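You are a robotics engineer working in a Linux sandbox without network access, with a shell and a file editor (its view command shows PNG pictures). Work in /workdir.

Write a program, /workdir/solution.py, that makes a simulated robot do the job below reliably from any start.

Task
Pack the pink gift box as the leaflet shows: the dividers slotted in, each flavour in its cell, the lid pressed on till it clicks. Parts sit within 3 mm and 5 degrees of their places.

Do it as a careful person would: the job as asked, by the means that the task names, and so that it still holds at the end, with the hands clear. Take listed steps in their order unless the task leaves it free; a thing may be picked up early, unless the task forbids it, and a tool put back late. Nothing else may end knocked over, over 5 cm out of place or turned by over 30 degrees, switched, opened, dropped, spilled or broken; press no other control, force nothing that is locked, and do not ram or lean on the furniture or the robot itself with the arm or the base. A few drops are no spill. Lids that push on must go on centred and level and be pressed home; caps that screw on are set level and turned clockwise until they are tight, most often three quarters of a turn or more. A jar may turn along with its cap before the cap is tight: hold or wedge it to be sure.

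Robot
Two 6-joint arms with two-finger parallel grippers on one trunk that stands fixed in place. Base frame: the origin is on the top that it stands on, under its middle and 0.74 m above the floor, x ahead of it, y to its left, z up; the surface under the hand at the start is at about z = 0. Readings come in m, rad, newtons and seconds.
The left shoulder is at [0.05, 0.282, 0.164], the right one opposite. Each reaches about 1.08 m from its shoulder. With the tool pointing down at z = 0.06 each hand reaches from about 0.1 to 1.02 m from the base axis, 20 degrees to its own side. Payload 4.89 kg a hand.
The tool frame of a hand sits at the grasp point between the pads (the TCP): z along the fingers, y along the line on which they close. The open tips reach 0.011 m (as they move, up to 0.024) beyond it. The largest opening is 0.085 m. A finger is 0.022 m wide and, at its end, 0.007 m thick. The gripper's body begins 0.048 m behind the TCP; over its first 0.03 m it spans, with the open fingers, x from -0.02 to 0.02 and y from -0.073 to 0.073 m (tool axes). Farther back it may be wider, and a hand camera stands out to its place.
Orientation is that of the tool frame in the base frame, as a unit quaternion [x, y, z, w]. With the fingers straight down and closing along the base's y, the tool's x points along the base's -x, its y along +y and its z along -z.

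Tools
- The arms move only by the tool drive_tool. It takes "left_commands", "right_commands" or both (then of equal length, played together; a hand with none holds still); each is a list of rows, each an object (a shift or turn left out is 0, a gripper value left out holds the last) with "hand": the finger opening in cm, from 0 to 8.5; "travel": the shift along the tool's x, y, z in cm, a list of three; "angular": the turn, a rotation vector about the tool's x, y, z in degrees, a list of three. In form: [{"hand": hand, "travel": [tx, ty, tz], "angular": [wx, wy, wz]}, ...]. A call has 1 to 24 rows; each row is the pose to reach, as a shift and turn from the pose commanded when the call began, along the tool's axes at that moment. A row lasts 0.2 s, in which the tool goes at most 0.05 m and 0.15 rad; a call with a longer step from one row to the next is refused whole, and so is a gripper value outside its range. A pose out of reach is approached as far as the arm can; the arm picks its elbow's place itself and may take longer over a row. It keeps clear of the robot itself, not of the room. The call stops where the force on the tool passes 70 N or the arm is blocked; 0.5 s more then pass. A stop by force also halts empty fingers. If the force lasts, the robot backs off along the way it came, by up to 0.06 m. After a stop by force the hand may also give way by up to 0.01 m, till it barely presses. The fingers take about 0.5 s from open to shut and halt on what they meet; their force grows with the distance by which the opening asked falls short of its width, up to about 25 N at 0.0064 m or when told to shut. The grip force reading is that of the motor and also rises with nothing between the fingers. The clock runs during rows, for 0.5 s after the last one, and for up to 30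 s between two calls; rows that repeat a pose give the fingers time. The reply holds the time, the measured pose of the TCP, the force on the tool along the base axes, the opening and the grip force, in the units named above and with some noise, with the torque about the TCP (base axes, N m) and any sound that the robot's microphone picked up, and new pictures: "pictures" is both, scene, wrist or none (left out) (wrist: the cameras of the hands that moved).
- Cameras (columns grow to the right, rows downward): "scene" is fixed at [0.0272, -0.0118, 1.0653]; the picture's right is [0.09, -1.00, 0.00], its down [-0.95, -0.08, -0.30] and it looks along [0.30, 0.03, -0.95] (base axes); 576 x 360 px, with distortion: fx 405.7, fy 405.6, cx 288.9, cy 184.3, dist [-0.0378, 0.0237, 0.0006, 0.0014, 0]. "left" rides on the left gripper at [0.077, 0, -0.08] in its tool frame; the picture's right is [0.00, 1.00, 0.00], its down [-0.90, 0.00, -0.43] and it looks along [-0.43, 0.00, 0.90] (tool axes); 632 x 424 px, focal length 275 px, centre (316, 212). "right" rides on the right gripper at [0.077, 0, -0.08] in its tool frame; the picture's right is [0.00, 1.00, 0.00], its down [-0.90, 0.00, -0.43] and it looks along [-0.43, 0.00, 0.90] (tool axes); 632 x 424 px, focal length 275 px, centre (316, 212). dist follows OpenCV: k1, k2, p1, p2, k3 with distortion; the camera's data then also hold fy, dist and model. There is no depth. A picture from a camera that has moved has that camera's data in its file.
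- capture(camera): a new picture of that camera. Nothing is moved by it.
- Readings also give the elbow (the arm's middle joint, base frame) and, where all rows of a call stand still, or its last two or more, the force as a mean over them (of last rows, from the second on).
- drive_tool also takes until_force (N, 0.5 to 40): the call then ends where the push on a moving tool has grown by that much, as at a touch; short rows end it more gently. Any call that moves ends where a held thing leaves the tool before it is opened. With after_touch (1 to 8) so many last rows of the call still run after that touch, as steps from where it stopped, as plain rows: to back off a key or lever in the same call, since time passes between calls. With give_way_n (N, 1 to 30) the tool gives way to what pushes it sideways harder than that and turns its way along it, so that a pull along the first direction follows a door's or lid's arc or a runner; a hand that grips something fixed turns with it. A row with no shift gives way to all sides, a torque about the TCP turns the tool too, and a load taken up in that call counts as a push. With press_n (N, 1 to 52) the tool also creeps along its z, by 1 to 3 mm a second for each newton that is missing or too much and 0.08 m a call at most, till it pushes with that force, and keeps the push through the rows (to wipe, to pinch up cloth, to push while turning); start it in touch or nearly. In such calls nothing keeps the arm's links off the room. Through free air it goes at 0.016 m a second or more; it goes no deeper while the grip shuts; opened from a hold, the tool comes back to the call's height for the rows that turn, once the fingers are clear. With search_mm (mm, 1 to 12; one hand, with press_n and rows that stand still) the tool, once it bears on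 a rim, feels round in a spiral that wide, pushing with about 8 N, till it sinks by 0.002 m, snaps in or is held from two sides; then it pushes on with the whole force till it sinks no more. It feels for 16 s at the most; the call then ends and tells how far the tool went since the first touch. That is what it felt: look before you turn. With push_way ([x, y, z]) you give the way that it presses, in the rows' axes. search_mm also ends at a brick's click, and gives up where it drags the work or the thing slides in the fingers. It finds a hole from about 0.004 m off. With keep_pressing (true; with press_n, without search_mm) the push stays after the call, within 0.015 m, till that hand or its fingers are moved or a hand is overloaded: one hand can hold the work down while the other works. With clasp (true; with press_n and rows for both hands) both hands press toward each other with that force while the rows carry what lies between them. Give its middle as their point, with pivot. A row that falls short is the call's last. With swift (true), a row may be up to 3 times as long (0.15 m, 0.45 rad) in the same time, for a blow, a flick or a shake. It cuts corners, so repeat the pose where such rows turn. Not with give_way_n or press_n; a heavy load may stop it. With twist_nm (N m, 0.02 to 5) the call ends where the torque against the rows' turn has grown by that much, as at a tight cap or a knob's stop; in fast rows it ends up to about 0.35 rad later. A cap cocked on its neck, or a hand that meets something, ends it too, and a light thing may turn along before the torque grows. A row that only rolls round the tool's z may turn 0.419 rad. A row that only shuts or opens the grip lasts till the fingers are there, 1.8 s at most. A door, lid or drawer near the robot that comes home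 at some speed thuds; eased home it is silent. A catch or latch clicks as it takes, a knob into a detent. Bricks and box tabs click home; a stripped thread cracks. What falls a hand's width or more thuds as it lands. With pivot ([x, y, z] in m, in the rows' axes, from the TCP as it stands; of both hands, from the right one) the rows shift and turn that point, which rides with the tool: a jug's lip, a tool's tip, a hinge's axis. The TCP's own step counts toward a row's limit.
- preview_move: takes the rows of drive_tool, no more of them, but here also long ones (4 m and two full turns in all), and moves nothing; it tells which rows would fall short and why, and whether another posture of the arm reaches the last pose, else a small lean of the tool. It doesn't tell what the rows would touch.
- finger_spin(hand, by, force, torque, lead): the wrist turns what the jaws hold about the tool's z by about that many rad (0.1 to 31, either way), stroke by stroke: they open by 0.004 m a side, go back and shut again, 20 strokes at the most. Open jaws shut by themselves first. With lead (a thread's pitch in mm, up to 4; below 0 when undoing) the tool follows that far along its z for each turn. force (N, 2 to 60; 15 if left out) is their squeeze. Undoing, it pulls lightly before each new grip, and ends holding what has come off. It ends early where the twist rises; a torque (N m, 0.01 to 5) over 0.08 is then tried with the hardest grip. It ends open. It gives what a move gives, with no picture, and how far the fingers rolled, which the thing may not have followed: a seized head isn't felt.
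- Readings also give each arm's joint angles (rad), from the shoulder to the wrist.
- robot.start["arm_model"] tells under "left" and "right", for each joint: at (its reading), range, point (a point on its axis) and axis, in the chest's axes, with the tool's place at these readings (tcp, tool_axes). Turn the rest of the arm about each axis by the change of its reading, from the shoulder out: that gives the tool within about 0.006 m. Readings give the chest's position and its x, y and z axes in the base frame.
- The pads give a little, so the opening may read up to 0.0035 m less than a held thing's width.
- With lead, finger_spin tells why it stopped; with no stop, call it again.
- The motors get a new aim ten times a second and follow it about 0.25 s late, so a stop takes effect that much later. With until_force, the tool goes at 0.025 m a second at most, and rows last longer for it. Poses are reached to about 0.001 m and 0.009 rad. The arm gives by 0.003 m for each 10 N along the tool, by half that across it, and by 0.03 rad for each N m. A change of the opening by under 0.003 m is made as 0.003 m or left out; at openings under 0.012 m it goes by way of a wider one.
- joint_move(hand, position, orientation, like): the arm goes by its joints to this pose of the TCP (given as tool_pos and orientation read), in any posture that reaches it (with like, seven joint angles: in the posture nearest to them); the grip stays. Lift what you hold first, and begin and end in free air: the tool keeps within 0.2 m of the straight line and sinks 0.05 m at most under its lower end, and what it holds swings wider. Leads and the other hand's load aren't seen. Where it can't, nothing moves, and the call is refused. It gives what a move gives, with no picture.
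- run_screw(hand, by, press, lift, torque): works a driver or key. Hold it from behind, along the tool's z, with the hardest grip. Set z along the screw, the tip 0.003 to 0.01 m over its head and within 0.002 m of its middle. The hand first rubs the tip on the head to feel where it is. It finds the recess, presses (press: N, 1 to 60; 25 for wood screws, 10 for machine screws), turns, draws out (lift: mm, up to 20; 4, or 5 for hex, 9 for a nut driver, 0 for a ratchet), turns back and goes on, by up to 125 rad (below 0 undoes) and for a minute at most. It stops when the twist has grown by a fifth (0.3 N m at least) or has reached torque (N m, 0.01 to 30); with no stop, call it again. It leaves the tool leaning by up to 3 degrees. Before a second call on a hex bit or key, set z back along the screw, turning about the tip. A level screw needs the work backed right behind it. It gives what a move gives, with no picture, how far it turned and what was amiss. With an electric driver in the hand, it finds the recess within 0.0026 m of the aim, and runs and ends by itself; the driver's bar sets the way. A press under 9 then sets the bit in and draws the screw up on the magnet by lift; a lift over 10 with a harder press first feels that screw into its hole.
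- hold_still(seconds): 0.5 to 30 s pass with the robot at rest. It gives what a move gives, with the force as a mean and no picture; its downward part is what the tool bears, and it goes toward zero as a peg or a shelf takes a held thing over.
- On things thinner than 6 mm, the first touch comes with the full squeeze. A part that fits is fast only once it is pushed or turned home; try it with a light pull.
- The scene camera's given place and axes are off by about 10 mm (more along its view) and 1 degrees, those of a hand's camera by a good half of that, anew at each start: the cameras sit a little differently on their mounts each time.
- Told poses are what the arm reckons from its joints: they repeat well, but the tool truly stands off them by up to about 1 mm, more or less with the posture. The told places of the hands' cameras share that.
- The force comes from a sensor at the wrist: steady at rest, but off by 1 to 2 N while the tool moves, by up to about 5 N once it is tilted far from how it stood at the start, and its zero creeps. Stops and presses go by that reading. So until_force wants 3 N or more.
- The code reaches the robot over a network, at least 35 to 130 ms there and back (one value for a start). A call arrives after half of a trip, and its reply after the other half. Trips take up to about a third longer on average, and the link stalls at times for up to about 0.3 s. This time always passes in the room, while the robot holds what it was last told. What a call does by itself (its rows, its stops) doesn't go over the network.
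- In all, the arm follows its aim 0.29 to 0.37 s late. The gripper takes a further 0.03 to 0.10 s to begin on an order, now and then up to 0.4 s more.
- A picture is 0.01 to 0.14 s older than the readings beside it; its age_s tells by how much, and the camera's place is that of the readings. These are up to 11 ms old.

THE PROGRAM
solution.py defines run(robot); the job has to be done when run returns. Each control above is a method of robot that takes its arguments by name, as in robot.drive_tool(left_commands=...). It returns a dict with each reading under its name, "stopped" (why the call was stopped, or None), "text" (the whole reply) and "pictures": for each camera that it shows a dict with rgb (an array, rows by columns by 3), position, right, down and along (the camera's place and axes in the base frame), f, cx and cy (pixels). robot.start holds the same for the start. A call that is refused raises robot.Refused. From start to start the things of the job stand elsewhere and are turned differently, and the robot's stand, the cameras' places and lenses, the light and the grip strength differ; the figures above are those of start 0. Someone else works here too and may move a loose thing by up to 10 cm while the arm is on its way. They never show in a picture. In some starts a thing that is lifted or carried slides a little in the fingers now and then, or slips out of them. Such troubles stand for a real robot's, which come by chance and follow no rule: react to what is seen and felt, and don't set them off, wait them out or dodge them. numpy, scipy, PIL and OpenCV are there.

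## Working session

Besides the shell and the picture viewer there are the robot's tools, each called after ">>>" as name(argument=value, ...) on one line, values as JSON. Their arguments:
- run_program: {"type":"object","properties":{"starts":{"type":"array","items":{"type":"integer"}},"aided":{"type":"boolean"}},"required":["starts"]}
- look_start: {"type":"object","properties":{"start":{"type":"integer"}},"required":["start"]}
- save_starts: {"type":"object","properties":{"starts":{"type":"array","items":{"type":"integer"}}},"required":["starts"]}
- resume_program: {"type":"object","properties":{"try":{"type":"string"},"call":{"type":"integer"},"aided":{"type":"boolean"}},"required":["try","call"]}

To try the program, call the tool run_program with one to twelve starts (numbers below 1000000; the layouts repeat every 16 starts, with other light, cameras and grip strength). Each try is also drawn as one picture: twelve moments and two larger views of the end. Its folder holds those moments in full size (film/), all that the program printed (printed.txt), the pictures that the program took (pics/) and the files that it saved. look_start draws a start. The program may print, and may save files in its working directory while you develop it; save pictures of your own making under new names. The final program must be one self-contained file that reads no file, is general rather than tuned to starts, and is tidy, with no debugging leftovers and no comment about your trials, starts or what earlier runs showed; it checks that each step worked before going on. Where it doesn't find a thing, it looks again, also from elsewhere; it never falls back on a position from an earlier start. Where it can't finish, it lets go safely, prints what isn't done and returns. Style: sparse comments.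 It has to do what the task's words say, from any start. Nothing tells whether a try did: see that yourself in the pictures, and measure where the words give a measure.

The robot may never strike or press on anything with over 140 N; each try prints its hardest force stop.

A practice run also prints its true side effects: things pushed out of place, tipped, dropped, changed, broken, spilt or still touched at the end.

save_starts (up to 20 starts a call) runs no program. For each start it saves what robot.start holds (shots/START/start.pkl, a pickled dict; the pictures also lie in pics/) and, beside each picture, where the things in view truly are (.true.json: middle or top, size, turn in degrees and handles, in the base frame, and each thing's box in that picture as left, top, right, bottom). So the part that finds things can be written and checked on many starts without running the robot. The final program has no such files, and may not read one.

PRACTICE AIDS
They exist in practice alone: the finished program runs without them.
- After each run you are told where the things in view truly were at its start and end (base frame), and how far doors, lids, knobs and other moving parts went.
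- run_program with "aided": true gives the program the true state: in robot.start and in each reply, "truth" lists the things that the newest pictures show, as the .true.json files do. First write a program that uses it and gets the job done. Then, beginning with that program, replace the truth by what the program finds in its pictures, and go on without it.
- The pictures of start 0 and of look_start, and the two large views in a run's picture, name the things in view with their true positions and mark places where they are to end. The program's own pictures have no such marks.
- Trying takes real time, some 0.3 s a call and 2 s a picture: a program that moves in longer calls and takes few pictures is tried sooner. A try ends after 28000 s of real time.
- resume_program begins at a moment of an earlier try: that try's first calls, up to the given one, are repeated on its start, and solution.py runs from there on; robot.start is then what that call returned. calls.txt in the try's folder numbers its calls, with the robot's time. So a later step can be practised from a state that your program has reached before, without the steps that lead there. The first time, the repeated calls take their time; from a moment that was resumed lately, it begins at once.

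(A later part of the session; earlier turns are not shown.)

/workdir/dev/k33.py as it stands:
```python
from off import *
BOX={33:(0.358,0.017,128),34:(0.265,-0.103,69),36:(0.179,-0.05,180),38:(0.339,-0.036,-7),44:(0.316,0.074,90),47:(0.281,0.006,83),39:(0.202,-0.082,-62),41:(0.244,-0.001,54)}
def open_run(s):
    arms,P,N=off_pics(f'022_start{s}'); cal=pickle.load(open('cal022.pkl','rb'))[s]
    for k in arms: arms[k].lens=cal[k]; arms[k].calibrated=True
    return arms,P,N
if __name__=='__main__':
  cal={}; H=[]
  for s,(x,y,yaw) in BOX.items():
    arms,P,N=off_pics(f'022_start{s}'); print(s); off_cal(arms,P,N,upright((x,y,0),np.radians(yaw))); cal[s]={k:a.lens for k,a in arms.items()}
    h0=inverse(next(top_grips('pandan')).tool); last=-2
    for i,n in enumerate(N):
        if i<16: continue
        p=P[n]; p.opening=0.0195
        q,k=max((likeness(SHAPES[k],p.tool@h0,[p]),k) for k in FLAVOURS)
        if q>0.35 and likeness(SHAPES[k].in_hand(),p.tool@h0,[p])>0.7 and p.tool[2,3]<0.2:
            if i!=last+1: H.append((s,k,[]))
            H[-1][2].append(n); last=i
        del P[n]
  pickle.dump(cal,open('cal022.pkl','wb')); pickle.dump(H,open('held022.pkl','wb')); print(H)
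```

```bash
cd /workdir && sed -n 380,740p src/e_job.py
```

```text
        plans = (plan for plan in self.plans(kind, frame, place) if not self.is_barred(*plan[:2], plan[2] @ plan[3].tool))
        for arm, heading, frame, grip, opening in itertools.islice(plans, 24):
            self.work_with(arm, heading)
            arm.set_grip(opening)
            if self.try_go(arm, backed(frame @ grip.tool)) and arm.reaches([frame @ grip.tool, shift(z=0.05) @ backed(frame @ grip.tool, 0.025)]):
                print("plan", kind, arm.side, heading, round(grip.cost, 3), round(opening, 4), frame[:3, 3] * 1000)  #DBG
                return frame, grip
            self.barred.append((arm, heading, frame @ grip.tool))
        print("no plan", kind, frame[:3, 3])  #DBG
        return None, None

    def search(self):
        if self.searches == 6:
            raise Trouble("it was not found within reach")
        self.work_with(self.other(self.arm) if self.searches % 2 else self.arm)
        self.arm.set_grip(0.085)
        self.note(self.survey(self.arm))
        self.searches += 1

    def look_closely(self, kind, frame):
        """Matches the part under the hand; returns how sure that is, and its frame."""
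        pictures, along = [self.arm.look()], (0, 0.007, -0.007, 0.014, -0.014)
        askew = is_askew(frame) or bool(self.missed)
        seen, fitted = match_loose(kind, frame, pictures, along, askew)
        if seen > 0.3 or self.upset:
            pictures += self.side_view(self.arm)
            seen, fitted = match_loose(kind, fitted, pictures, along[:3], askew)
        if self.upset or 0.3 < seen < 0.6:
            rivals = find_tumbled(kind, pictures, middle_of(kind, frame), 0.12)
            seen, fitted = ranked([(seen, fitted)] + [rival for rival in rivals if overlap(kind, frame, rival[1])])[0]
        if kind in FLAVOURS and is_lying(fitted) and len(pictures) == 2:
            seen, fitted = ranked(match_face(match_face(start, pictures)[1], pictures) for start in (frame, fitted) if is_lying(start))[0]
        return seen, min((fitted @ same for same in symmetries(kind)), key=lambda turned: gap(frame, turned)[1])

    def fetch(self, kind, place):
        for _ in range(14):
            while not self.loose[kind]:
                self.search()
            sure, known = self.loose[kind].pop(0)
            frame, grip = self.approach(kind, known, place)
            if grip is None:
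                continue
            seen, fitted = self.look_closely(kind, frame)
            print("close", round(seen, 2), (inverse(frame) @ fitted)[:3, 3] * 1000, np.degrees(rotvec(inverse(frame) @ fitted)), fitted[:3, 3] * 1000)  #DBG
            if seen < 0.4 or not self.may_be_loose(kind, fitted):
                if sure > 0.5:
                    self.look_over(frame[:3, 3])
                continue
            self.loose[kind].insert(0, (1.0, fitted))
            if np.all(np.less(gap(frame, fitted), (0.007, 0.15))):
                self.take(self.arm, kind, fitted, grip)
                self.loose[kind].pop(0)
                return self.rise(self.arm)
        raise Trouble("it could not be picked up")

    def take(self, arm, kind, frame, grip):
        tool, opening = frame @ grip.tool, arm.grip
        arm.move([backed(tool, 0.06), backed(tool, 0.035)], rest=2)
        free, arm.aim = arm.force, blend(arm.aim, arm.tool, 0.6)
        if arm.follow([tool], pace=0.05, rest=2, until_force=5) and norm(arm.force - free) < 3:
            arm.set_grip(squeeze(kind, grip.width))
            print("gripped", arm.opening, arm.reply[arm.side + "_finger_force"], arm.force)  #DBG
            if abs(arm.opening - grip.width) < 0.003 and arm.reply[arm.side + "_finger_force"] > 4:
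                self.arm = arm
                return self.hold(kind, centred(kind, inverse(arm.tool) @ frame))
            arm.set_grip(opening)
        print("missed", arm.force - free, (inverse(tool) @ arm.tool)[:3, 3] * 1000)  #DBG
        self.missed.append((tool[:3, 3], opening))
        arm.move([backed(arm.aim, 0.04)], pace=0.25)
        raise Trouble("the fingers did not get it")

    def hold(self, kind, frame):
        self.held = kind, frame
        self.arm.load = load_spheres(kind, frame)

    def see_held(self, picture):
        """Measures how far the part has slid or turned between the fingers."""
        kind, hold = self.held
        slack = (0.0015, 0.001, 0.004, 0, 0.006, 0.01) if is_from_top(hold) else (0.002, 0.004, 0.001, 0.01, 0.01, 0.03)
        for pivots, least in (((0,), 0.55), (np.array([0, 1, -1, 2, -2, 3, -3, 4, -4]) * 0.16, 0.35)):
            starts = [picture.tool @ shift(x, 0, z) @ turn(Y, pivot) @ hold
                      for pivot, x, z in itertools.product(pivots, (0, 0.007, -0.007), (0, 0.007))]
            sure, frame = best_match(SHAPES[kind].in_hand(), starts, [picture], slack)
            change = inverse(picture.tool @ hold) @ frame  #DBG
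            print("held", round(sure, 2), change[:3, 3] * 1000, np.degrees(rotvec(change)))  #DBG
            if sure > least:
                return self.hold(kind, inverse(picture.tool) @ frame)
        raise Trouble("it does not sit in the fingers as it should")

    def meetings(self, place):
        """Ways for the other hand to take the held part from above, as (giver's tool, part's frame, grip), the best first."""
        giver, taker = self.arm, self.other(self.arm)
        kind, hold = self.held
        grips = [(same, grip) for same in symmetries(kind) for grip in top_grips(kind)]
        costs = [grip.cost + 0.05 * (not self.ways_in(taker, FAR_PARK, kind, inverse(grip.tool), place)) for _, grip in grips]
        found = []
        for x, y, yaw, quarter in itertools.product((0.28, 0.34, 0.4), (-0.14, 0, 0.14), (-0.6, 0, 0.6), range(4)):
            tool = upright((x, y, 0.17), yaw) @ turn(X, np.pi - giver.sign * 0.8) @ turn(Z, quarter * np.pi / 2)
            frames = [tool @ hold @ same for same, _ in grips]
            tools = np.array([frame @ grip.tool for frame, (_, grip) in zip(frames, grips)])
            around = MAST + self.behind + CLUTTER
            room = np.minimum(taker.clearance(tools, around, 0.04), taker.clearance(tools @ shift(z=-HOVER), around, 0.04))
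            room = np.where(tools[:, 2, 2] < -0.5, np.minimum(room, giver.clearance([tool, backed(tool)], around).min()), -1)
            if room.max() > 0.01:
                between = taker.clearance(tools, giver.as_obstacles(tool), 0.04)
                over_box = 0.02 * (norm(tool[:2, 3] - self.box[:2, 3]) < 0.13)
                found += [(costs[i] + over_box - min(room[i], 0.03) - min(between[i], 0.01), tool, frames[i], grips[i][1])
                          for i in np.flatnonzero((room > 0.01) & (between > 0.001))]
        return [item[1:] for item in sorted(found, key=lambda item: item[0])]

    def hand_over(self, place):
        """Passes a part that was picked up by its edges to the other hand."""
        giver, taker = self.arm, self.other(self.arm)
        kind = self.held[0]
        if kind not in FLAVOURS:
            self.see_held(giver.look())
        for tool, frame, grip in self.meetings(place)[:10]:
            taker.set_grip(grip.width + 0.02)
            if self.try_go(giver, tool) and self.try_go(taker, backed(frame @ grip.tool)) and taker.reaches([frame @ grip.tool]):
                break
            self.work_with(giver)
        else:
            raise Trouble("the hands found no place to meet")
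        frame = giver.tool @ inverse(tool) @ frame
        fingers = [apply(giver.tool, solid) for solid in gripper_corners(giver.opening)]
        starts = [shift(*giver.tool[:3, 2] * slid) @ frame for slid in (0, 0.005, 0.01)]
        pictures = [taker.look()] + self.side_view(taker)
        sure, seen = best_match(SHAPES[kind], starts, pictures, (0.003, 0.004, 0.003, 0.03, 0.02, 0.03), lambda _: fingers)
        print("handover", tool[:3, 3], grip.cost, round(sure, 2), (inverse(frame) @ seen)[:3, 3] * 1000, np.degrees(rotvec(inverse(frame) @ seen)))  #DBG
        if sure < 0.25:
            raise Trouble("the other hand does not see it where it should be")
        self.take(taker, kind, seen, grip)
        giver.load = NO_LOAD
        giver.set_grip(min(giver.opening + 0.016, 0.085))
        giver.move([backed(giver.aim)], pace=0.3)
        taker.move([backed(taker.aim, 0.03)], pace=0.5)
        self.work_with(taker)

    # ---- setting down

    def free_spots(self, kind):
        """Places on the bare table with room for the part, the roomiest first."""
        obstacles, spots = self.things() + self.behind + MAST, []
        length, width = BULK[kind][:2]
        outline = np.array(list(itertools.product(np.linspace(-length, length, 7) / 2, np.linspace(-width, width, 5) / 2, [0.01])))
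        for x, y, yaw in itertools.product(np.arange(0.16, 0.5, 0.02), np.arange(-0.4, 0.41, 0.02), np.arange(4) * np.pi / 4):
            points = apply(upright((x, y, 0), yaw), outline)
            if self.bare_room(points) > 0.005:
                least = min(self.bare_room(points), *(distance(points, obstacle).min() for obstacle in obstacles))
                spots.append((min(least, 0.04) - 0.04 * norm((x, y) - WORK_MIDDLE), upright((x, y, 0), yaw)))
        return [spot for _, spot in ranked(spots)]

    def set_down(self):
        """Puts the held part on a free spot of the table."""
        arm, (kind, hold) = self.arm, self.held
        _, thick, height = BULK[kind]
        rest = np.eye(4) if is_from_top(hold) else shift(0, height / 2, thick / 2) @ turn(X, np.pi / 2)
        parked, taken = self.other(arm).as_obstacles()[:8], []
        for spot, flip in itertools.product(self.free_spots(kind)[:200], (0, np.pi)):
            frame = spot @ turn(Z, flip) @ rest
            tool = frame @ inverse(hold)
            if any(gap(spot, other)[0] < 0.06 for other in taken) or self.room_at(arm, shift(z=0.003) @ tool, arm.opening + 0.015, parked) < 0.01:
                continue
            if self.try_go(arm, shift(z=CARRY) @ tool):
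                if arm.follow([shift(z=0.03) @ tool], pace=0.1, until_force=4):
                    arm.follow([shift(z=-0.004) @ tool], pace=0.025, until_force=3)
                if arm.tool[2, 3] - tool[2, 3] < 0.007 + 0.004 * len(taken):
                    self.loose[kind].insert(0, (1.0, frame))
                    return self.release()
                self.rise(arm)
                taken.append(spot)
        raise Trouble("there was no room to put it down")

    def release(self):
        arm, kind = self.arm, self.held[0]
        self.held, arm.load = None, NO_LOAD
        arm.set_grip(min(let_go(kind, arm.opening), 0.085))
        arm.move([backed(arm.aim, 0.025)], pace=0.25)
        arm.move([shift(z=HOVER - 0.025) @ arm.aim], rest=1)

    def free_hands(self):
        """After a mishap: puts down what is held, or looks where it fell."""
        fell_at = None
        if self.held and not len(self.arm.load):
            fell_at, self.held = (self.arm.tool @ self.held[1])[:3, 3], None
        for arm in self.arms:
            self.rise(arm)
        self.work_with(self.arm, FAR_PARK if self.other(self.arm).is_parked(FAR_PARK) else NEAR_PARK)
        if self.held:
            self.set_down()
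        if fell_at is not None:
            self.look_over(fell_at)

    # ---- setting in

    def hover(self, place):
        """Carries the held part high over its place; returns the place, turned the way that suits the arm."""
        arm, hold = self.arm, self.held[1]

        def effort(way):
            rolls = arm.posture(np.array([arm.aim, self.over(way[1], CARRY)]))[1]
            return 0.001 * abs(rolls[1] - rolls[0]) - way[0]

        for heading in (NEAR_PARK, FAR_PARK)[self.other(arm).is_parked(FAR_PARK):]:
            for _, turned in sorted(self.ways_in(arm, heading, *self.held, place), key=effort):
                self.work_with(arm, heading)
                seated = self.box @ turned @ inverse(hold)
                if self.try_go(arm, self.over(turned, CARRY)) and arm.reaches([shift(z=-0.004) @ seated]):
                    return turned
                self.barred.append((arm, heading, seated))
        raise Trouble("it cannot be set in with this grip")

    def over(self, place, height):
        return self.box @ shift(z=height - place[2, 3]) @ place @ inverse(self.held[1])

    def bring(self, place):
        """Brings the held part to just over its place, as two looks confirm; returns the part's seat."""
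        arm = self.arm
        low, least = (0.078, 0.6) if self.held[0] == "lid" else (RIM + 0.014, 0.75)
        for _ in range(5):
            turned = self.hover(place)
            for height in (CARRY, low):
                aimed = self.over(turned, height)
                if height < CARRY and not arm.follow([self.over(turned, 0.085), aimed], pace=0.1, rest=2, until_force=4):
                    raise Trouble("something is in the way")
                picture = arm.look()
                self.see_held(picture)
                if not self.see_box([picture], least):
                    self.rise(arm)
                    self.seek_box()
                    least = 0.5
                    break
                if norm((aimed - self.over(turned, height))[:2, 3]) > 0.004 or gap(aimed, self.over(turned, height))[1] > 0.06:
                    self.rise(arm)
                    break
            else:
                return self.box @ turned
        raise Trouble("the box or the part keeps moving")

    def feel_in(self, seat):
        """Lowers the part, feeling for the slot where it catches; True once it is far enough in to settle by itself."""
        arm, (kind, hold) = self.arm, self.held
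        free, taps, lowest = arm.force[2], 6 if kind in FLAVOURS else 28, np.inf
        goal, feelers = seat, []
        height = min((arm.tool @ hold)[2, 3], RIM + 0.014) - seat[2, 3]
        while height > -0.006:
            height -= 0.006
            arm.aim = blend(arm.aim, arm.tool, 0.6)
            arrived = arm.follow([shift(z=height) @ goal @ inverse(hold)], pace=0.025, rest=2, until_force=3)
            left = (arm.tool @ hold)[2, 3] - seat[2, 3]
            off = inverse(seat) @ arm.tool @ hold  #DBG
            if arrived and arm.force[2] - free < 2:
                continue
            print("   in %.1f" % (1000 * height), off[:3, 3] * 1000, np.degrees(rotvec(off)), arm.force, arrived)  #DBG
            if left < 0.008:
                break
            guided = kind != "lid" and left < 0.027
            if left < lowest - 0.002:
                lowest, feelers = left, [goal @ upright((x, y, 0), yaw) for x, y, yaw in FEELERS[:2 if guided else 20]]
            if not taps or not feelers:
                return guided
            goal, height, taps = feelers.pop(0), max(left, lowest) + 0.001, taps - 1
            arm.move([shift(z=height - left) @ arm.aim, shift(z=height) @ goal @ inverse(hold)], pace=0.025, rest=1)
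        return True

    def press_home(self):
        """Presses the lid down in small steps till it clicks, and a little more."""
        arm, free, enough = self.arm, self.arm.force[2], 58
        arm.heard = ""
        for _ in range(30):
            arm.follow([shift(z=-0.0015) @ arm.aim], rest=2)
            print("   lid", arm.tool[:3, 3] * 1000, arm.force, arm.heard)  #DBG
            clicked, push = "snap" in arm.heard or "click" in arm.heard, arm.force[2] - free
            if clicked:
                enough = min(enough, push + 6)
            if push > enough:
                break
        arm.move([shift(z=0.0005) @ arm.tool], pace=0.1, rest=2)
        return clicked

    def set_in(self, place):
        for _ in range(3):
            if self.feel_in(self.bring(place)) and (self.held[0] != "lid" or self.press_home()):
                return self.release()
            self.rise(self.arm)
            self.seek_box()
        raise Trouble("it does not go in")

    def is_seated(self, kind, place, pictures, within):
        """Whether the pictures show the part in its place; one that sits amiss is listed as loose."""
        shape, seat = SHAPES[kind].above(0.047 if kind in FLAVOURS else 0.036), self.box @ place
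        starts = [seat @ shift(z=high) for high in (0, 0.008, 0.016, 0.028, 0.04)]
        sure, frame = best_match(shape, starts, pictures, (0.003, 0.003, 0.004, 0.01, 0.05, 0.05))
        error, angle = norm(middle_of(kind, frame) - middle_of(kind, seat)), gap(seat, frame)[1]
        print("seated", kind, round(sure, 2), (middle_of(kind, inverse(seat) @ frame) - SHAPES[kind].middle) * 1000, np.degrees(rotvec(inverse(seat) @ frame)))  #DBG
        if sure > 0.4 and (error > within or angle > 0.08):
            self.loose[kind].insert(0, (1.0, frame))
            return False
        return sure > 0.4

    def pack(self, step):
        self.kind, place = kind, place = STEPS[step]
        self.searches, self.missed = 0, []
        for attempt in range(12):
            try:
                self.upset = attempt > 0
                if self.upset:
                    self.free_hands()
                self.fetch(kind, place)
                if not is_from_top(self.held[1]):
                    self.hand_over(place)
                self.set_in(place)
                pictures, listed = [self.arm.look()] + self.side_view(self.arm), len(self.loose[kind])
                self.see_box(pictures)
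                if self.is_seated(kind, place, pictures, 0.006 if kind == "lid" else 0.0035):
                    self.packed[step] = kind, place
                    return
                if len(self.loose[kind]) == listed:
                    self.look_over(self.box[:3, 3])
                raise Trouble("it does not sit in its place")
            except Trouble as trouble:
                print(f"{kind}: {trouble}")
        raise Trouble(f"the {kind} part could not be packed")

    def pack_all(self):
        for step in range(len(STEPS)):
            print("==", STEPS[step][0])  #DBG
            self.pack(step)

    def stand_back(self):
        """Puts down what is still held and parks both arms."""
        try:
            if self.held:
                self.free_hands()
        except Trouble:
            if self.held and len(self.arm.load):
                self.arm.follow([shift(z=-self.arm.aim[2, 3]) @ self.arm.aim], pace=0.05, until_force=4)
                self.release()
        for arm in self.arms:
            self.rise(arm)
        self.work_with(self.arm)
        self.go(self.arm, self.arm.parked(NEAR_PARK))


def run(robot):
    job = Job(robot)
    try:
        job.take_stock()
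        job.pack_all()
    except Trouble as trouble:
        left = [kind for step, (kind, _) in enumerate(STEPS) if step not in job.packed]
        print(f"Stopped, as {trouble}. Not packed: {', '.join(left)}.")
    try:
        job.stand_back()
    except Trouble as trouble:
        print(f"The arms are not parked: {trouble}.")
```

```bash
cd /workdir; ls dev runs; cat dev/k37.py dev/k32.py dev/k34.py
```

```text
dev:
ba.py
cal.pkl
cal.py
cal022.pkl
cal2.py
cal3.py
cal4.py
cal5.py
col.py
collect.py
crk.pkl
d1.py
d2.py
d3.py
data.py
dims.py
dims2.py
div.pkl
div2.pkl
drop.py
drop2.py
e1.py
e2.py
ed.py
h1.py
held022.pkl
k1.py
k10.py
k11.py
k12.py
k13.py
k14.py
k15.py
k16.py
k17.py
k18.py
k19.py
k2.py
k20.py
k21.py
k22.py
k23.py
k24.py
k25.py
k26.py
k27.py
k28.py
k29.py
k3.py
k30.py
k31.py
k32.py
k33.py
k34.py
k35.py
k36.py
k37.py
k4.py
k5.py
k6.py
k7.py
k8.py
k9.py
lying.pkl
mk21.py
mont.py
o.sh
off.py
phys.py
ref.pkl
res.py
t1.py
t2.py
t3.py
t4.py
t5.py
t6.py
t7.py
tum.py
tum2.py
v.py
wrap.py
x0.py

runs:
002_start1
003_start0
004_start1
005_start1
005_start13
006_start0
006_start10
006_start11
006_start12
006_start2
006_start3
006_start4
006_start5
006_start6
006_start7
006_start8
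006_start9
007_start14
007_start15
007_start17
007_start29
008_start11
009_start11
010_start11
010_start8
011_start11
012_start10
012_start11
012_start2
013_start1
013_start10
013_start11
013_start2
014_start10
014_start13
014_start3
014_start8
015_start10
015_start13
015_start3
015_start8
016_start0
016_start11
016_start14
016_start2
016_start4
016_start5
016_start7
016_start9
017_start4
018_start12
018_start15
018_start21
018_start6
019_start12
019_start15
019_start21
019_start6
020_start1
020_start12
020_start15
020_start6
021_start12
021_start15
021_start2
021_start6
022_start33
022_start34
022_start36
022_start38
022_start39
022_start41
022_start44
022_start47
from k33 import *
import k35,k29
def all_cases():
    if os.path.exists('div2.pkl'): return pickle.load(open('div2.pkl','rb'))
    out=[]
    for c in k35.D:
        if c['k']=='lid': continue
        Q=list(map(k29.mk,c['bring'])); h0=Q[0].log['held'][1]
        for p in Q:
            t=k29.near(p.log,c['k'],middle_of(c['k'],p.tool@h0))
            if c['how']!='hand_over' or 1: out.append(dict(name=c['run'][4:]+'/%d'%c['i'],k=c['k'],l=p.log,h0=h0,tilt=t['tilt']))
    for s in BOX:
        arms,P,N=open_run(s)
        for n in N[16:]:
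            if n>(430 if s in(33,39) else 200): break
            p=P[n]; p.opening=0.009
            if not 0.07<p.tool[2,3]<0.16: continue
            for k in ('teal','white'):
                hs=[inverse(g.tool) for g in top_grips(k)]
                if likeness(SHAPES[k],p.tool@hs[0],[p])<0.5: continue
                q,h=max(((match(SHAPES[k].in_hand(),p.tool@h,[p],(0.002,0.001,0.004,0,0.006,0.01))[0]-0.03*i/5,h) for i,h in enumerate(hs)),key=lambda a:a[0])
                if q>0.6:
                    shot=json.load(open(glob.glob(f'/workdir/runs/022_start{s}/pics/{n:03d}_*t.json')[0])); shot['rgb']=p.raw
                    out.append(dict(name=f's{s}/{n}',k=k,h0=h,tilt=-1,l=dict(pic=shot,opening=0.009,side=p.arm.side,mount=p.arm.mount,final={p.arm.side:p.arm.lens})))
    pickle.dump(out,open('div2.pkl','wb')); return out
A=all_cases()
for a in A: a['p']=k29.mk(a['l'])
if __name__=='__main__':
  for a in A:
    p,k=a['p'],a['k']; sh=SHAPES[k]; h,q=k29.held(p,k,a['h0']); F=p.tool@h
    s=np.sign(apply(inverse(F),p.camera[:3,3])[0]); c=p.project(apply(F,(s*sh.size[0]/2,0,sh.top)))
    offs=np.arange(-12,20.1,0.5); prof=np.mean([sample(p.rgb,(c+np.c_[0*offs+d,offs])[None])[0] for d in range(-8,9)],0); lg=np.log(prof+0.02)
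    out=''
    for w in ((-1,0,1),(0,0,1),(-0.6,0,1),(-1,1,0)):
        g=(lg[6:]-lg[:-6])@w; i=g.argmax(); rest=g[np.abs(np.arange(len(g))-i)>8].max(); out+=' | %5.1f %.3f %4.1f'%(offs[3:-3][i],g[i],g[i]/max(rest,1e-3))
    print(a['name'].ljust(12),k[0],a['tilt'],out)
from off import *
arms,P,N=off_pics('022_start38')
off_cal(arms,P,N,upright((0.339,-0.036,0),np.radians(-7)))
j=Job.__new__(Job); j.loose={k:[] for k in TOP_GRIPS}; j.kind='chocolate'; j.held=None
j.box=upright((0.339,-0.037,0),np.radians(-7.5)); j.packed={i:STEPS[i] for i in range(7)}
def about(k,f,ang): return f@shift(*SHAPES[k].middle)@turn(Y,ang)@shift(*-SHAPES[k].middle)
def hyp(k,seat,Q):
    sh=SHAPES[k].above(0.047)
    s0,f0=match(sh,seat,Q,(0.003,0.003,0.0005,0.01,0.01,0.05))
    alts=[match(SHAPES[k].above(0.047-h),about(k,seat@shift(z=h),a),Q,(0.003,0.003,0.004,0.02,0.1,0.05)) for h in (0.008,0.016,0.028,0.04) for a in (0,0.25,-0.25,0.5,-0.5)]
    alts=[(s,f) for s,f in alts if middle_of(k,f)[2]-middle_of(k,seat)[2]>0.0035 or gap(seat,f)[1]>0.09]
    s1,f1=ranked(alts)[0]
    e=lambda f:((middle_of(k,inverse(seat)@f)-SHAPES[k].middle)*1000).round(1)
    print('  ',k[:4],'%.2f'%s0,e(f0),'alt %.2f'%s1,e(f1),np.degrees(rotvec(inverse(seat)@f1)).round())
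if __name__=='__main__':
  for a,b,steps in ((255,258,(3,)),(297,300,(4,)),(469,472,(5,)),(513,516,(6,)),(555,558,(7,)),(563,566,(7,)),(585,588,(7,)),(628,631,(3,4,5,6,7)),(636,639,(7,)),(657,660,(7,))):
    for n in (a,b): P[n].opening=0.028
    j.packed={i:STEPS[i] for i in range(min(steps))}
    print(a,end=' '); j.see_box([P[a],P[b]])
    for s in steps: hyp(STEPS[s][0],j.box@STEPS[s][1],[P[a],P[b]])
  print('held')
  from k29 import held
  for pk,br in (((216,219),(229,235,237)),((263,266),(276,278)),((305,308),(318,320,354,356,390,392)),((435,438),(448,450)),((477,480),(489,495,498)),((522,525),(534,540,542)),((585,588),(597,603,605))):
    k='pandan' if pk[0]<300 else 'vanilla' if pk[0]<500 else 'chocolate'
    h=h0=inverse(next(top_grips(k)).tool)
    for n in br:
        P[n].opening=0.0195; h,q=held(P[n],k,h); print(n,k[:4],q,((middle_of(k,h)-middle_of(k,h0))*1000).round(1),np.degrees(rotvec(inverse(h0)@h)).round(1),end=' | ')
    print()
from k33 import *
import k29
C=k29.cases(); PP=[tuple(map(k29.mk,c['bring'])) for c in C]
H=[(s,k,ns[-2:]) for s,k,ns in pickle.load(open('held022.pkl','rb')) if len(ns)>1 and not (s==38 and ns[0]>900) and not (s==33 and ns[0]>700)]
RUNS={s:open_run(s) for s in BOX}; HP=[]
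for s,k,ns in H:
    Q=[RUNS[s][1][n] for n in ns]
    for q in Q: q.opening=0.0195
    HP.append(Q)
def thin(k,every):
    m=SHAPES[k].in_hand(); keep=(np.abs(m.tangents[:,1])>0.5)|(np.arange(len(m.points))%every==0)
    m.points,m.tangents=m.points[keep],m.tangents[keep]; return m
def see(m,p,h,sx,xs,zs=(0,0.007),sp=0.006):
    s,f=best_match(m,[p.tool@shift(x,0,z)@h for x,z in itertools.product(xs,zs)],[p],(sx,0.001,0.004,0,sp,0.01)); return s,inverse(p.tool)@f
def trial(every,sx,xs,verbose=False,**kw):
    M={k:thin(k,every) for k in FLAVOURS}; E=[];F=[]
    for c,(a,b) in zip(C,PP):
        k=c['k']; h=a.log['held'][1]
        for p in (a,b): s,h=see(M[k],p,h,sx,xs,**kw)
        e=np.mean([(k29.near(p.log,k,middle_of(k,p.tool@h))['centre']-middle_of(k,p.tool@h))@p.tool[:3,:3]*1000 for p in (a,b)],0)
        tb=[t for t in c['check'][0]['truth'] if kind(t)=='box'][0]
        E.append([e[0]+(c['check'][0]['box'][:2,3]-tb['centre'][:2])@b.tool[:2,0]*1000,e[1],e[2],s])
    E=np.array(E); print(every,sx,xs,kw,'truth: mean',E.mean(0).round(2),'sd',E.std(0).round(2),'worst',np.abs(E[:,:3]).max(0).round(1),'minq',E[:,3].min().round(2))
    R=collections.defaultdict(list)
    for (st,k,ns),Q in zip(H,HP):
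        h=h0=inverse(next(top_grips(k)).tool)
        for p in Q: s,h=see(M[k],p,h,sx,xs,**kw)
        R[st].append([*(middle_of(k,h)-middle_of(k,h0))*1000,s])
    if verbose:
        for st in R: print('   ',st,' '.join('%4.1f,%4.1f(%.2f)'%(r[0],r[2],r[3]) for r in R[st]))
    else: print('    38 x',np.array(R[38])[:,0].round(1),'minq',min(r[3] for v in R.values() for r in v).round(2))
if __name__=='__main__':
    trial(1,0.0015,(0,0.007,-0.007)); trial(1,0.0007,(0,)); trial(3,0.0015,(0,0.007,-0.007)); trial(3,0.0007,(0,)); trial(5,0.0015,(0,0.007,-0.007),True); trial(5,0.0007,(0,),True)
```

```bash
cd /workdir && cat dev/k33.py dev/k29.py dev/off.py dev/v.py dev/ed.py dev/res.py dev/k28.py dev/wrap.py
```

```text
from off import *
BOX={33:(0.358,0.017,128),34:(0.265,-0.103,69),36:(0.179,-0.05,180),38:(0.339,-0.036,-7),44:(0.316,0.074,90),47:(0.281,0.006,83),39:(0.202,-0.082,-62),41:(0.244,-0.001,54)}
def open_run(s):
    arms,P,N=off_pics(f'022_start{s}'); cal=pickle.load(open('cal022.pkl','rb'))[s]
    for k in arms: arms[k].lens=cal[k]; arms[k].calibrated=True
    return arms,P,N
if __name__=='__main__':
  cal={}; H=[]
  for s,(x,y,yaw) in BOX.items():
    arms,P,N=off_pics(f'022_start{s}'); print(s); off_cal(arms,P,N,upright((x,y,0),np.radians(yaw))); cal[s]={k:a.lens for k,a in arms.items()}
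    h0=inverse(next(top_grips('pandan')).tool); last=-2
    for i,n in enumerate(N):
        if i<16: continue
        p=P[n]; p.opening=0.0195
        q,k=max((likeness(SHAPES[k],p.tool@h0,[p]),k) for k in FLAVOURS)
        if q>0.35 and likeness(SHAPES[k].in_hand(),p.tool@h0,[p])>0.7 and p.tool[2,3]<0.2:
            if i!=last+1: H.append((s,k,[]))
            H[-1][2].append(n); last=i
        del P[n]
  pickle.dump(cal,open('cal022.pkl','wb')); pickle.dump(H,open('held022.pkl','wb')); print(H)
from v import *
import io,contextlib
def build():
    C=[]
    for d in sorted(sum((glob.glob('/workdir/runs/'+a+'*') for a in ('015','016')),[])):
        run=os.path.basename(d); L=pickle.load(open(d+'/log.pkl','rb'))
        for i,l in enumerate(L):
            if l['name']!='pack' or l['truth'] is None: continue
            k,pl=STEPS[len(l['packed'])]
            if k not in FLAVOURS or L[i-1]['name']!='bring': continue
            j=max(n for n in range(i) if L[n]['name']=='side_view')
            keep=lambda l:{**l,'loose':None}
            C.append(dict(run=run,k=k,pl=pl,i=i,pick=[keep(L[j-1]),keep(L[j])],bring=[keep(L[i-2]),keep(L[i-1])],check=[keep(L[i]),keep(L[i+1])]))
    pickle.dump(C,open('crk.pkl','wb'))
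def mk(l):
    a=types.SimpleNamespace(mount=l['mount'],lens=l['final'][l['side']],calibrated=True,side=l['side'])
    p=Picture(a,l['pic'],l['opening']); p.raw=l['pic']['rgb']; p.log=l; return p
def near(l,k,pt): return min((t for t in l['truth'] if kind(t)==k),key=lambda t:norm(t['centre']-pt))
def cases():
    if not os.path.exists('crk.pkl'): build()
    return pickle.load(open('crk.pkl','rb'))
def held(p,k,hold):
    j=Job.__new__(Job); j.held=k,hold; j.arm=types.SimpleNamespace()
    with contextlib.redirect_stdout(io.StringIO()) as o: j.see_held(p)
    return j.held[1],float(o.getvalue().split('\n')[-2].split()[1])
if __name__=='__main__':
  R=collections.defaultdict(list)
  for c in cases():
    k=c['k']; a,b=map(mk,c['bring']); row=[]
    h0=a.log['held'][1]; h1=b.log['held'][1]; h2,q=held(b,k,h1)
    for p,h in ((a,h0),(a,h1),(b,h2)):
        m=middle_of(k,p.tool@h); t=near(p.log,k,m); row+=list((t['centre']-m)@p.tool[:3,:3]*1000)
    R[k].append(row+[q,np.degrees(rotvec(inverse(h0)@h2))[1],t['tilt']])
    if len(sys.argv)>1: print(c['run'],k[:4],np.array(R[k][-1]).round(1))
  for k in R: print(k,'mean',np.mean(R[k],0).round(1),'\n   sd',np.std(R[k],0).round(1))
from v import *
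import json,io,contextlib
def off_pics(run,openings=None):
    ref=pickle.load(open('/workdir/runs/016_start7/log.pkl','rb')); mounts={l['side']:l['mount'] for l in ref}; del ref
    arms={k:types.SimpleNamespace(mount=mounts[k],lens=np.eye(4),calibrated=False,side=k) for k in mounts}
    class Lazy(dict):
        def __missing__(s,n):
            f=glob.glob(f'/workdir/runs/{run}/pics/{n:03d}_*t.png')[0]; shot=json.load(open(f[:-3]+'json')); shot['rgb']=cv2.imread(f)[...,::-1].copy()
            p=Picture(arms[f[:-4].split('_')[-1]],shot,0.085); p.raw=shot['rgb']; s[n]=p; return p
    P=Lazy(); N=sorted({int(os.path.basename(f).split('_')[0]) for f in glob.glob(f'/workdir/runs/{run}/pics/*t.png')})[1:]
    return arms,P,N
def off_cal(arms,P,N,box):
    for side in arms:
        Q=[P[n] for n in N[:17] if P[n].arm.side==side][:8]
        b=fit(SHAPES['box'],box,Q,ON_TABLE,(20,12,8,4),calibrate=True)[0]; arms[side].calibrated=True
        b,q=fit(SHAPES['box'],b,Q,ON_TABLE,(4,3,2),calibrate=True); print(side,q,b[:2,3]*1000,arms[side].lens[:3,3]*1000,np.degrees(rotvec(arms[side].lens)))
def sheet(P,ns,crop=(156,476,60,380),size=320,cols=4):
    ims=[]
    for n in ns:
        im=cv2.resize(P[n].raw[crop[2]:crop[3],crop[0]:crop[1]],(size,size),interpolation=cv2.INTER_CUBIC); cv2.putText(im,str(n),(2,16),0,0.6,(0,0,255),2); ims.append(im)
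    while len(ims)%cols: ims.append(ims[0]*0)
    cv2.imwrite('/tmp/a.png',np.vstack([np.hstack(ims[i:i+cols]) for i in range(0,len(ims),cols)])[...,::-1])
def timeline(run,N,lo,hi):
    L=[l.split() for l in open(f'/workdir/runs/{run}/calls.txt')]; it=iter(N); out=[]; t0=0; cur=0
    for l in L:
        t=float(l[1])
        if l[3].startswith('cap'):
            cur=next(it,0); s='[%d/%s]'%(cur,l[0])
        elif l[3].startswith('pre'): s=''
        else: s='%.1f'%(t-t0)
        t0=t
        if lo<=cur<=hi and s: out.append(s)
    print(' '.join(out))
import sys,types,time; sys.path.insert(0,'/workdir/dev')
from data import *
import os
for f in ['a_head','b_shapes','c_see','c_find','d_arm','e_job']:
    if os.path.exists(f'/workdir/src/{f}.py'): exec(compile(open(f'/workdir/src/{f}.py').read(),f,'exec'))
np.set_printoptions(precision=2,suppress=True,linewidth=160)
def tframe(t): return upright([*t['centre'][:2],t['foot_top_z'][0]],np.radians(t['yaw']))
def pics(s,cal=None,log=None):
    L,T=log or load(s); arms={}
    for k in('left','right'):
        Ms=[inverse(l['tool'])@told_camera(l['pic']) for l in L if l['side']==k]
        M=pose(np.mean([m[:3,3] for m in Ms],0),Rotation.from_matrix([m[:3,:3] for m in Ms]).mean().as_matrix())
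        arms[k]=types.SimpleNamespace(mount=M,lens=np.eye(4),calibrated=False,side=k)
    if cal:
        for k in arms: arms[k].lens=cal[s,k][0]; arms[k].calibrated=True
    P=[]
    for l in L:
        p=Picture(arms[l['side']],l['pic'],l['opening']); p.name=l['name']; p.raw=l['pic']['rgb']; P.append(p)
    return arms,P,T
def draw(p,items,k=2,mask=True):
    im=cv2.resize(p.raw,None,fx=k,fy=k,interpolation=cv2.INTER_CUBIC)
    m=p.open_view()
    if mask:
        for c in cv2.findContours(cv2.resize(m,None,fx=k,fy=k).astype(np.uint8),cv2.RETR_LIST,cv2.CHAIN_APPROX_NONE)[0]: cv2.polylines(im,[c],True,(0,160,255),1)
    for sh,F in items:
        for px in p.edges(sh,F,m)[1]: cv2.circle(im,tuple((((px+0.5)*k-0.5)*16).round().astype(int)),16,(0,0,255),-1,cv2.LINE_AA,4)
    return im
def kind(t):
    n=t['name']
    for k,w in (('box','pink gift'),('teal','teal'),('white','white div'),('lid','clear gift'),*((f,f) for f in FLAVOURS)):
        if w in n: return k
def run_pics(d):
    L=pickle.load(open(f'/workdir/runs/{d}/log.pkl','rb')); P=[]
    for l in L:
        a=types.SimpleNamespace(mount=l['mount'],lens=l['final'][l['side']],calibrated=True,side=l['side'])
        p=Picture(a,l['pic'],l['opening']); p.raw=l['pic']['rgb']; p.log=l; p.name=l['name']; P.append(p)
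    return P
def show_fit(p,k=3,crop=None):
    """draws the last fit's found edge points for a one-picture fit"""
    im=cv2.resize(p.raw,None,fx=k,fy=k,interpolation=cv2.INTER_CUBIC)
    found,r,clear=fit.last[:3]; pts,px,nm,_=found[0]
    P=lambda q:tuple((((q+0.5)*k-0.5)*16).round().astype(int))
    for q,n,e,c in zip(px,nm,r,clear):
        cv2.circle(im,P(q+e*n),20,(0,0,255),-1,cv2.LINE_AA,4)
        if c>0.15: cv2.circle(im,P(q),16,(0,255,0) if c>0.4 else (255,255,0),-1,cv2.LINE_AA,4)
    return im[crop[2]*k:crop[3]*k,crop[0]*k:crop[1]*k] if crop else im
def edit(path, *pairs):
    path='/workdir/src/'+path; s=open(path).read()
    for a,b in pairs:
        assert s.count(a)==1,(s.count(a),a)
        s=s.replace(a,b)
    open(path,'w').write(s)
def span(path,a,b,new):
    path='/workdir/src/'+path; s=open(path).read(); i=s.index(a); j=s.index(b,i) if b else len(s)
    open(path,'w').write(s[:i]+new+s[j:])
"""res.py RUN...: one compact line per event of interest"""
import sys,re,glob
for d in sorted(sum((glob.glob('/workdir/runs/'+a+'*') for a in sys.argv[1:]),[])):
    try: L=open(d+'/out.txt').read().split('\n')
    except Exception: print(d,'no out'); continue
    out=[];taps=prev=0
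    def flush():
        global taps,prev
        if taps>1: out.append(f'taps{taps-1}')
        if prev: out.append(f'P{prev}')
        taps=prev=0
    for l in L:
        l=re.sub(r'(\[\d+/\d+\] *)+',lambda m:m.group(0).split()[-1]+' ',l); at=(re.findall(r'\[(\d+/\d+)\]',l) or [''])[0]; l=re.sub(r'\[\d+/\d+\] *','',l).strip()
        if at: last=at
        if l.startswith('=='): flush(); out.append('|'+l[3:7])
        elif l.startswith('in '): taps+=1
        elif l.startswith('PREVIEW'): prev+=1
        elif l.startswith('plan'): w=l.split(); out.append(w[2][0].upper()+('f' if w[3]=='2.65' else '')+('e' if float(w[4])>=0.1 else ''))
        elif l.startswith(('seated',)):
            q=float(l.split()[2]); flush()
            if q<0.6: out.append(f'seat{q}')
        elif l.startswith('held'):
            if float(l.split()[1])<0.65: out.append('held'+l.split()[1])
        elif l.startswith('box'):
            if float(l.split()[1])<0.8: out.append('box'+l.split()[1])
        elif l.startswith('close'):
            if float(l.split()[1])<0.65: out.append('close'+l.split()[1])
        elif l.startswith('lid ') :
            if 'snap' in l and 'snap' not in out[-1]: out.append('snap@'+re.findall(r'\[(.*?)\]',l)[1].split()[-1])
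        elif l.startswith(('noted','gripped','leaflet','calibrated','handover')) or not l or 'heard' in l and 'snap' in l: pass
        elif l.startswith(('File','~','self.','job.','return','try')): pass
        else: out.append(f'<{last} '+re.sub(r' +',' ',l)[:70]+'>')
    flush(); print(d.split('/')[-1],' '.join(out))
from v import *
import io,contextlib
for d in sorted(sum((glob.glob('/workdir/runs/'+a+'*') for a in sys.argv[1:]),[])):
    run=os.path.basename(d); L=pickle.load(open(d+'/log.pkl','rb')); out=[]
    for i,l in enumerate(L):
        if l['name']!='pack' or l['truth'] is None: continue
        k,pl=STEPS[len(l['packed'])]
        if k not in FLAVOURS: continue
        tb=[t for t in l['truth'] if kind(t)=='box']
        if not tb: continue
        B=upright([*tb[0]['centre'][:2],0],np.radians(tb[0]['yaw'])); 
        if B[:3,0]@l['box'][:3,0]<0: B=B@turn(Z,np.pi)
        seat=B@pl; t=min((t for t in l['truth'] if kind(t)==k),key=lambda t:norm(t['centre'][:2]-seat[:2,3]))
        tool=told_camera(l['pic'])@inverse(l['mount']); ax=unit(tool[:2,0]); ay=unit(tool[:2,1])
        e=(t['centre'][:2]-seat[:2,3])*1000; eb=(l['box'][:2,3]-B[:2,3])*1000
        out.append('%s%4.1f,%4.1f(%4.1f)'%(l['side'][0],e@ax,e@ay,eb@ax))
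    print(run[4:].ljust(8),' '.join(out))
    print('        ',*['%s %s %s'%(s,(m[:3,3]*1000).round(1),np.degrees(rotvec(m)).round(1)) for s,m in L[0]['final'].items()], L[0]['mount'][:3,3]*1000)
print(tb[0])


import pickle, sys, traceback, time
np.set_printoptions(precision=2, suppress=True, linewidth=200, legacy='1.25')
LOG = []
_run = run
class Spy:
    def __init__(s, r): s.r = r; s.start = r.start; s.Refused = r.Refused; s.n = 0
    def __getattr__(s, k):
        f = getattr(s.r, k)
        def g(**kw):
            rep = f(**kw); s.n += 1; s.last = rep
            odd = [(a, b) for a, b in rep.items() if not a.startswith(('left', 'right', 'chest', 'pictures', 'truth', 'text', 'stopped', 'taken', 'head')) and a != 't']
            if odd and k != 'preview_move': print('  ODD', s.n, k, str(odd)[:400])
            return rep
        return g
_look = Arm.look
def look(self):
    p = _look(self); rep = self.robot.last; j = JOB[0]
    LOG.append(dict(side=self.side, pic=rep['pictures'][self.side], opening=self.opening, truth=rep.get('truth'), lens=self.lens.copy(), mount=self.mount.copy(),
                    box=j.box, held=j.held, packed=dict(j.packed), loose={k: list(v) for k, v in j.loose.items()}, leaflet=j.behind, aims=[a.aim for a in j.arms], call=self.robot.n, name=sys._getframe(1).f_code.co_name))
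    print('[%d/%d]' % (len(LOG) - 1, self.robot.n), end=' ')
    return p
Arm.look = look
JOB = []
_init = Job.__init__
def init(self, robot): JOB.append(self); _init(self, robot)
Job.__init__ = init
def run(robot):
    out = sys.stdout; sys.stdout = open('out.txt', 'w', buffering=1); t0 = time.time()
    try: _run(Spy(robot))
    except BaseException: traceback.print_exc(file=sys.stdout)
    print('END cpu %.0f real %.0f' % (time.process_time(), time.time() - t0))
    for l in LOG: l['final'] = {a.side: a.lens for a in JOB[0].arms}
    pickle.dump(LOG, open('log.pkl', 'wb'))
    sys.stdout = out
    print(''.join(open('out.txt').readlines()[-3:])[-400:])
```

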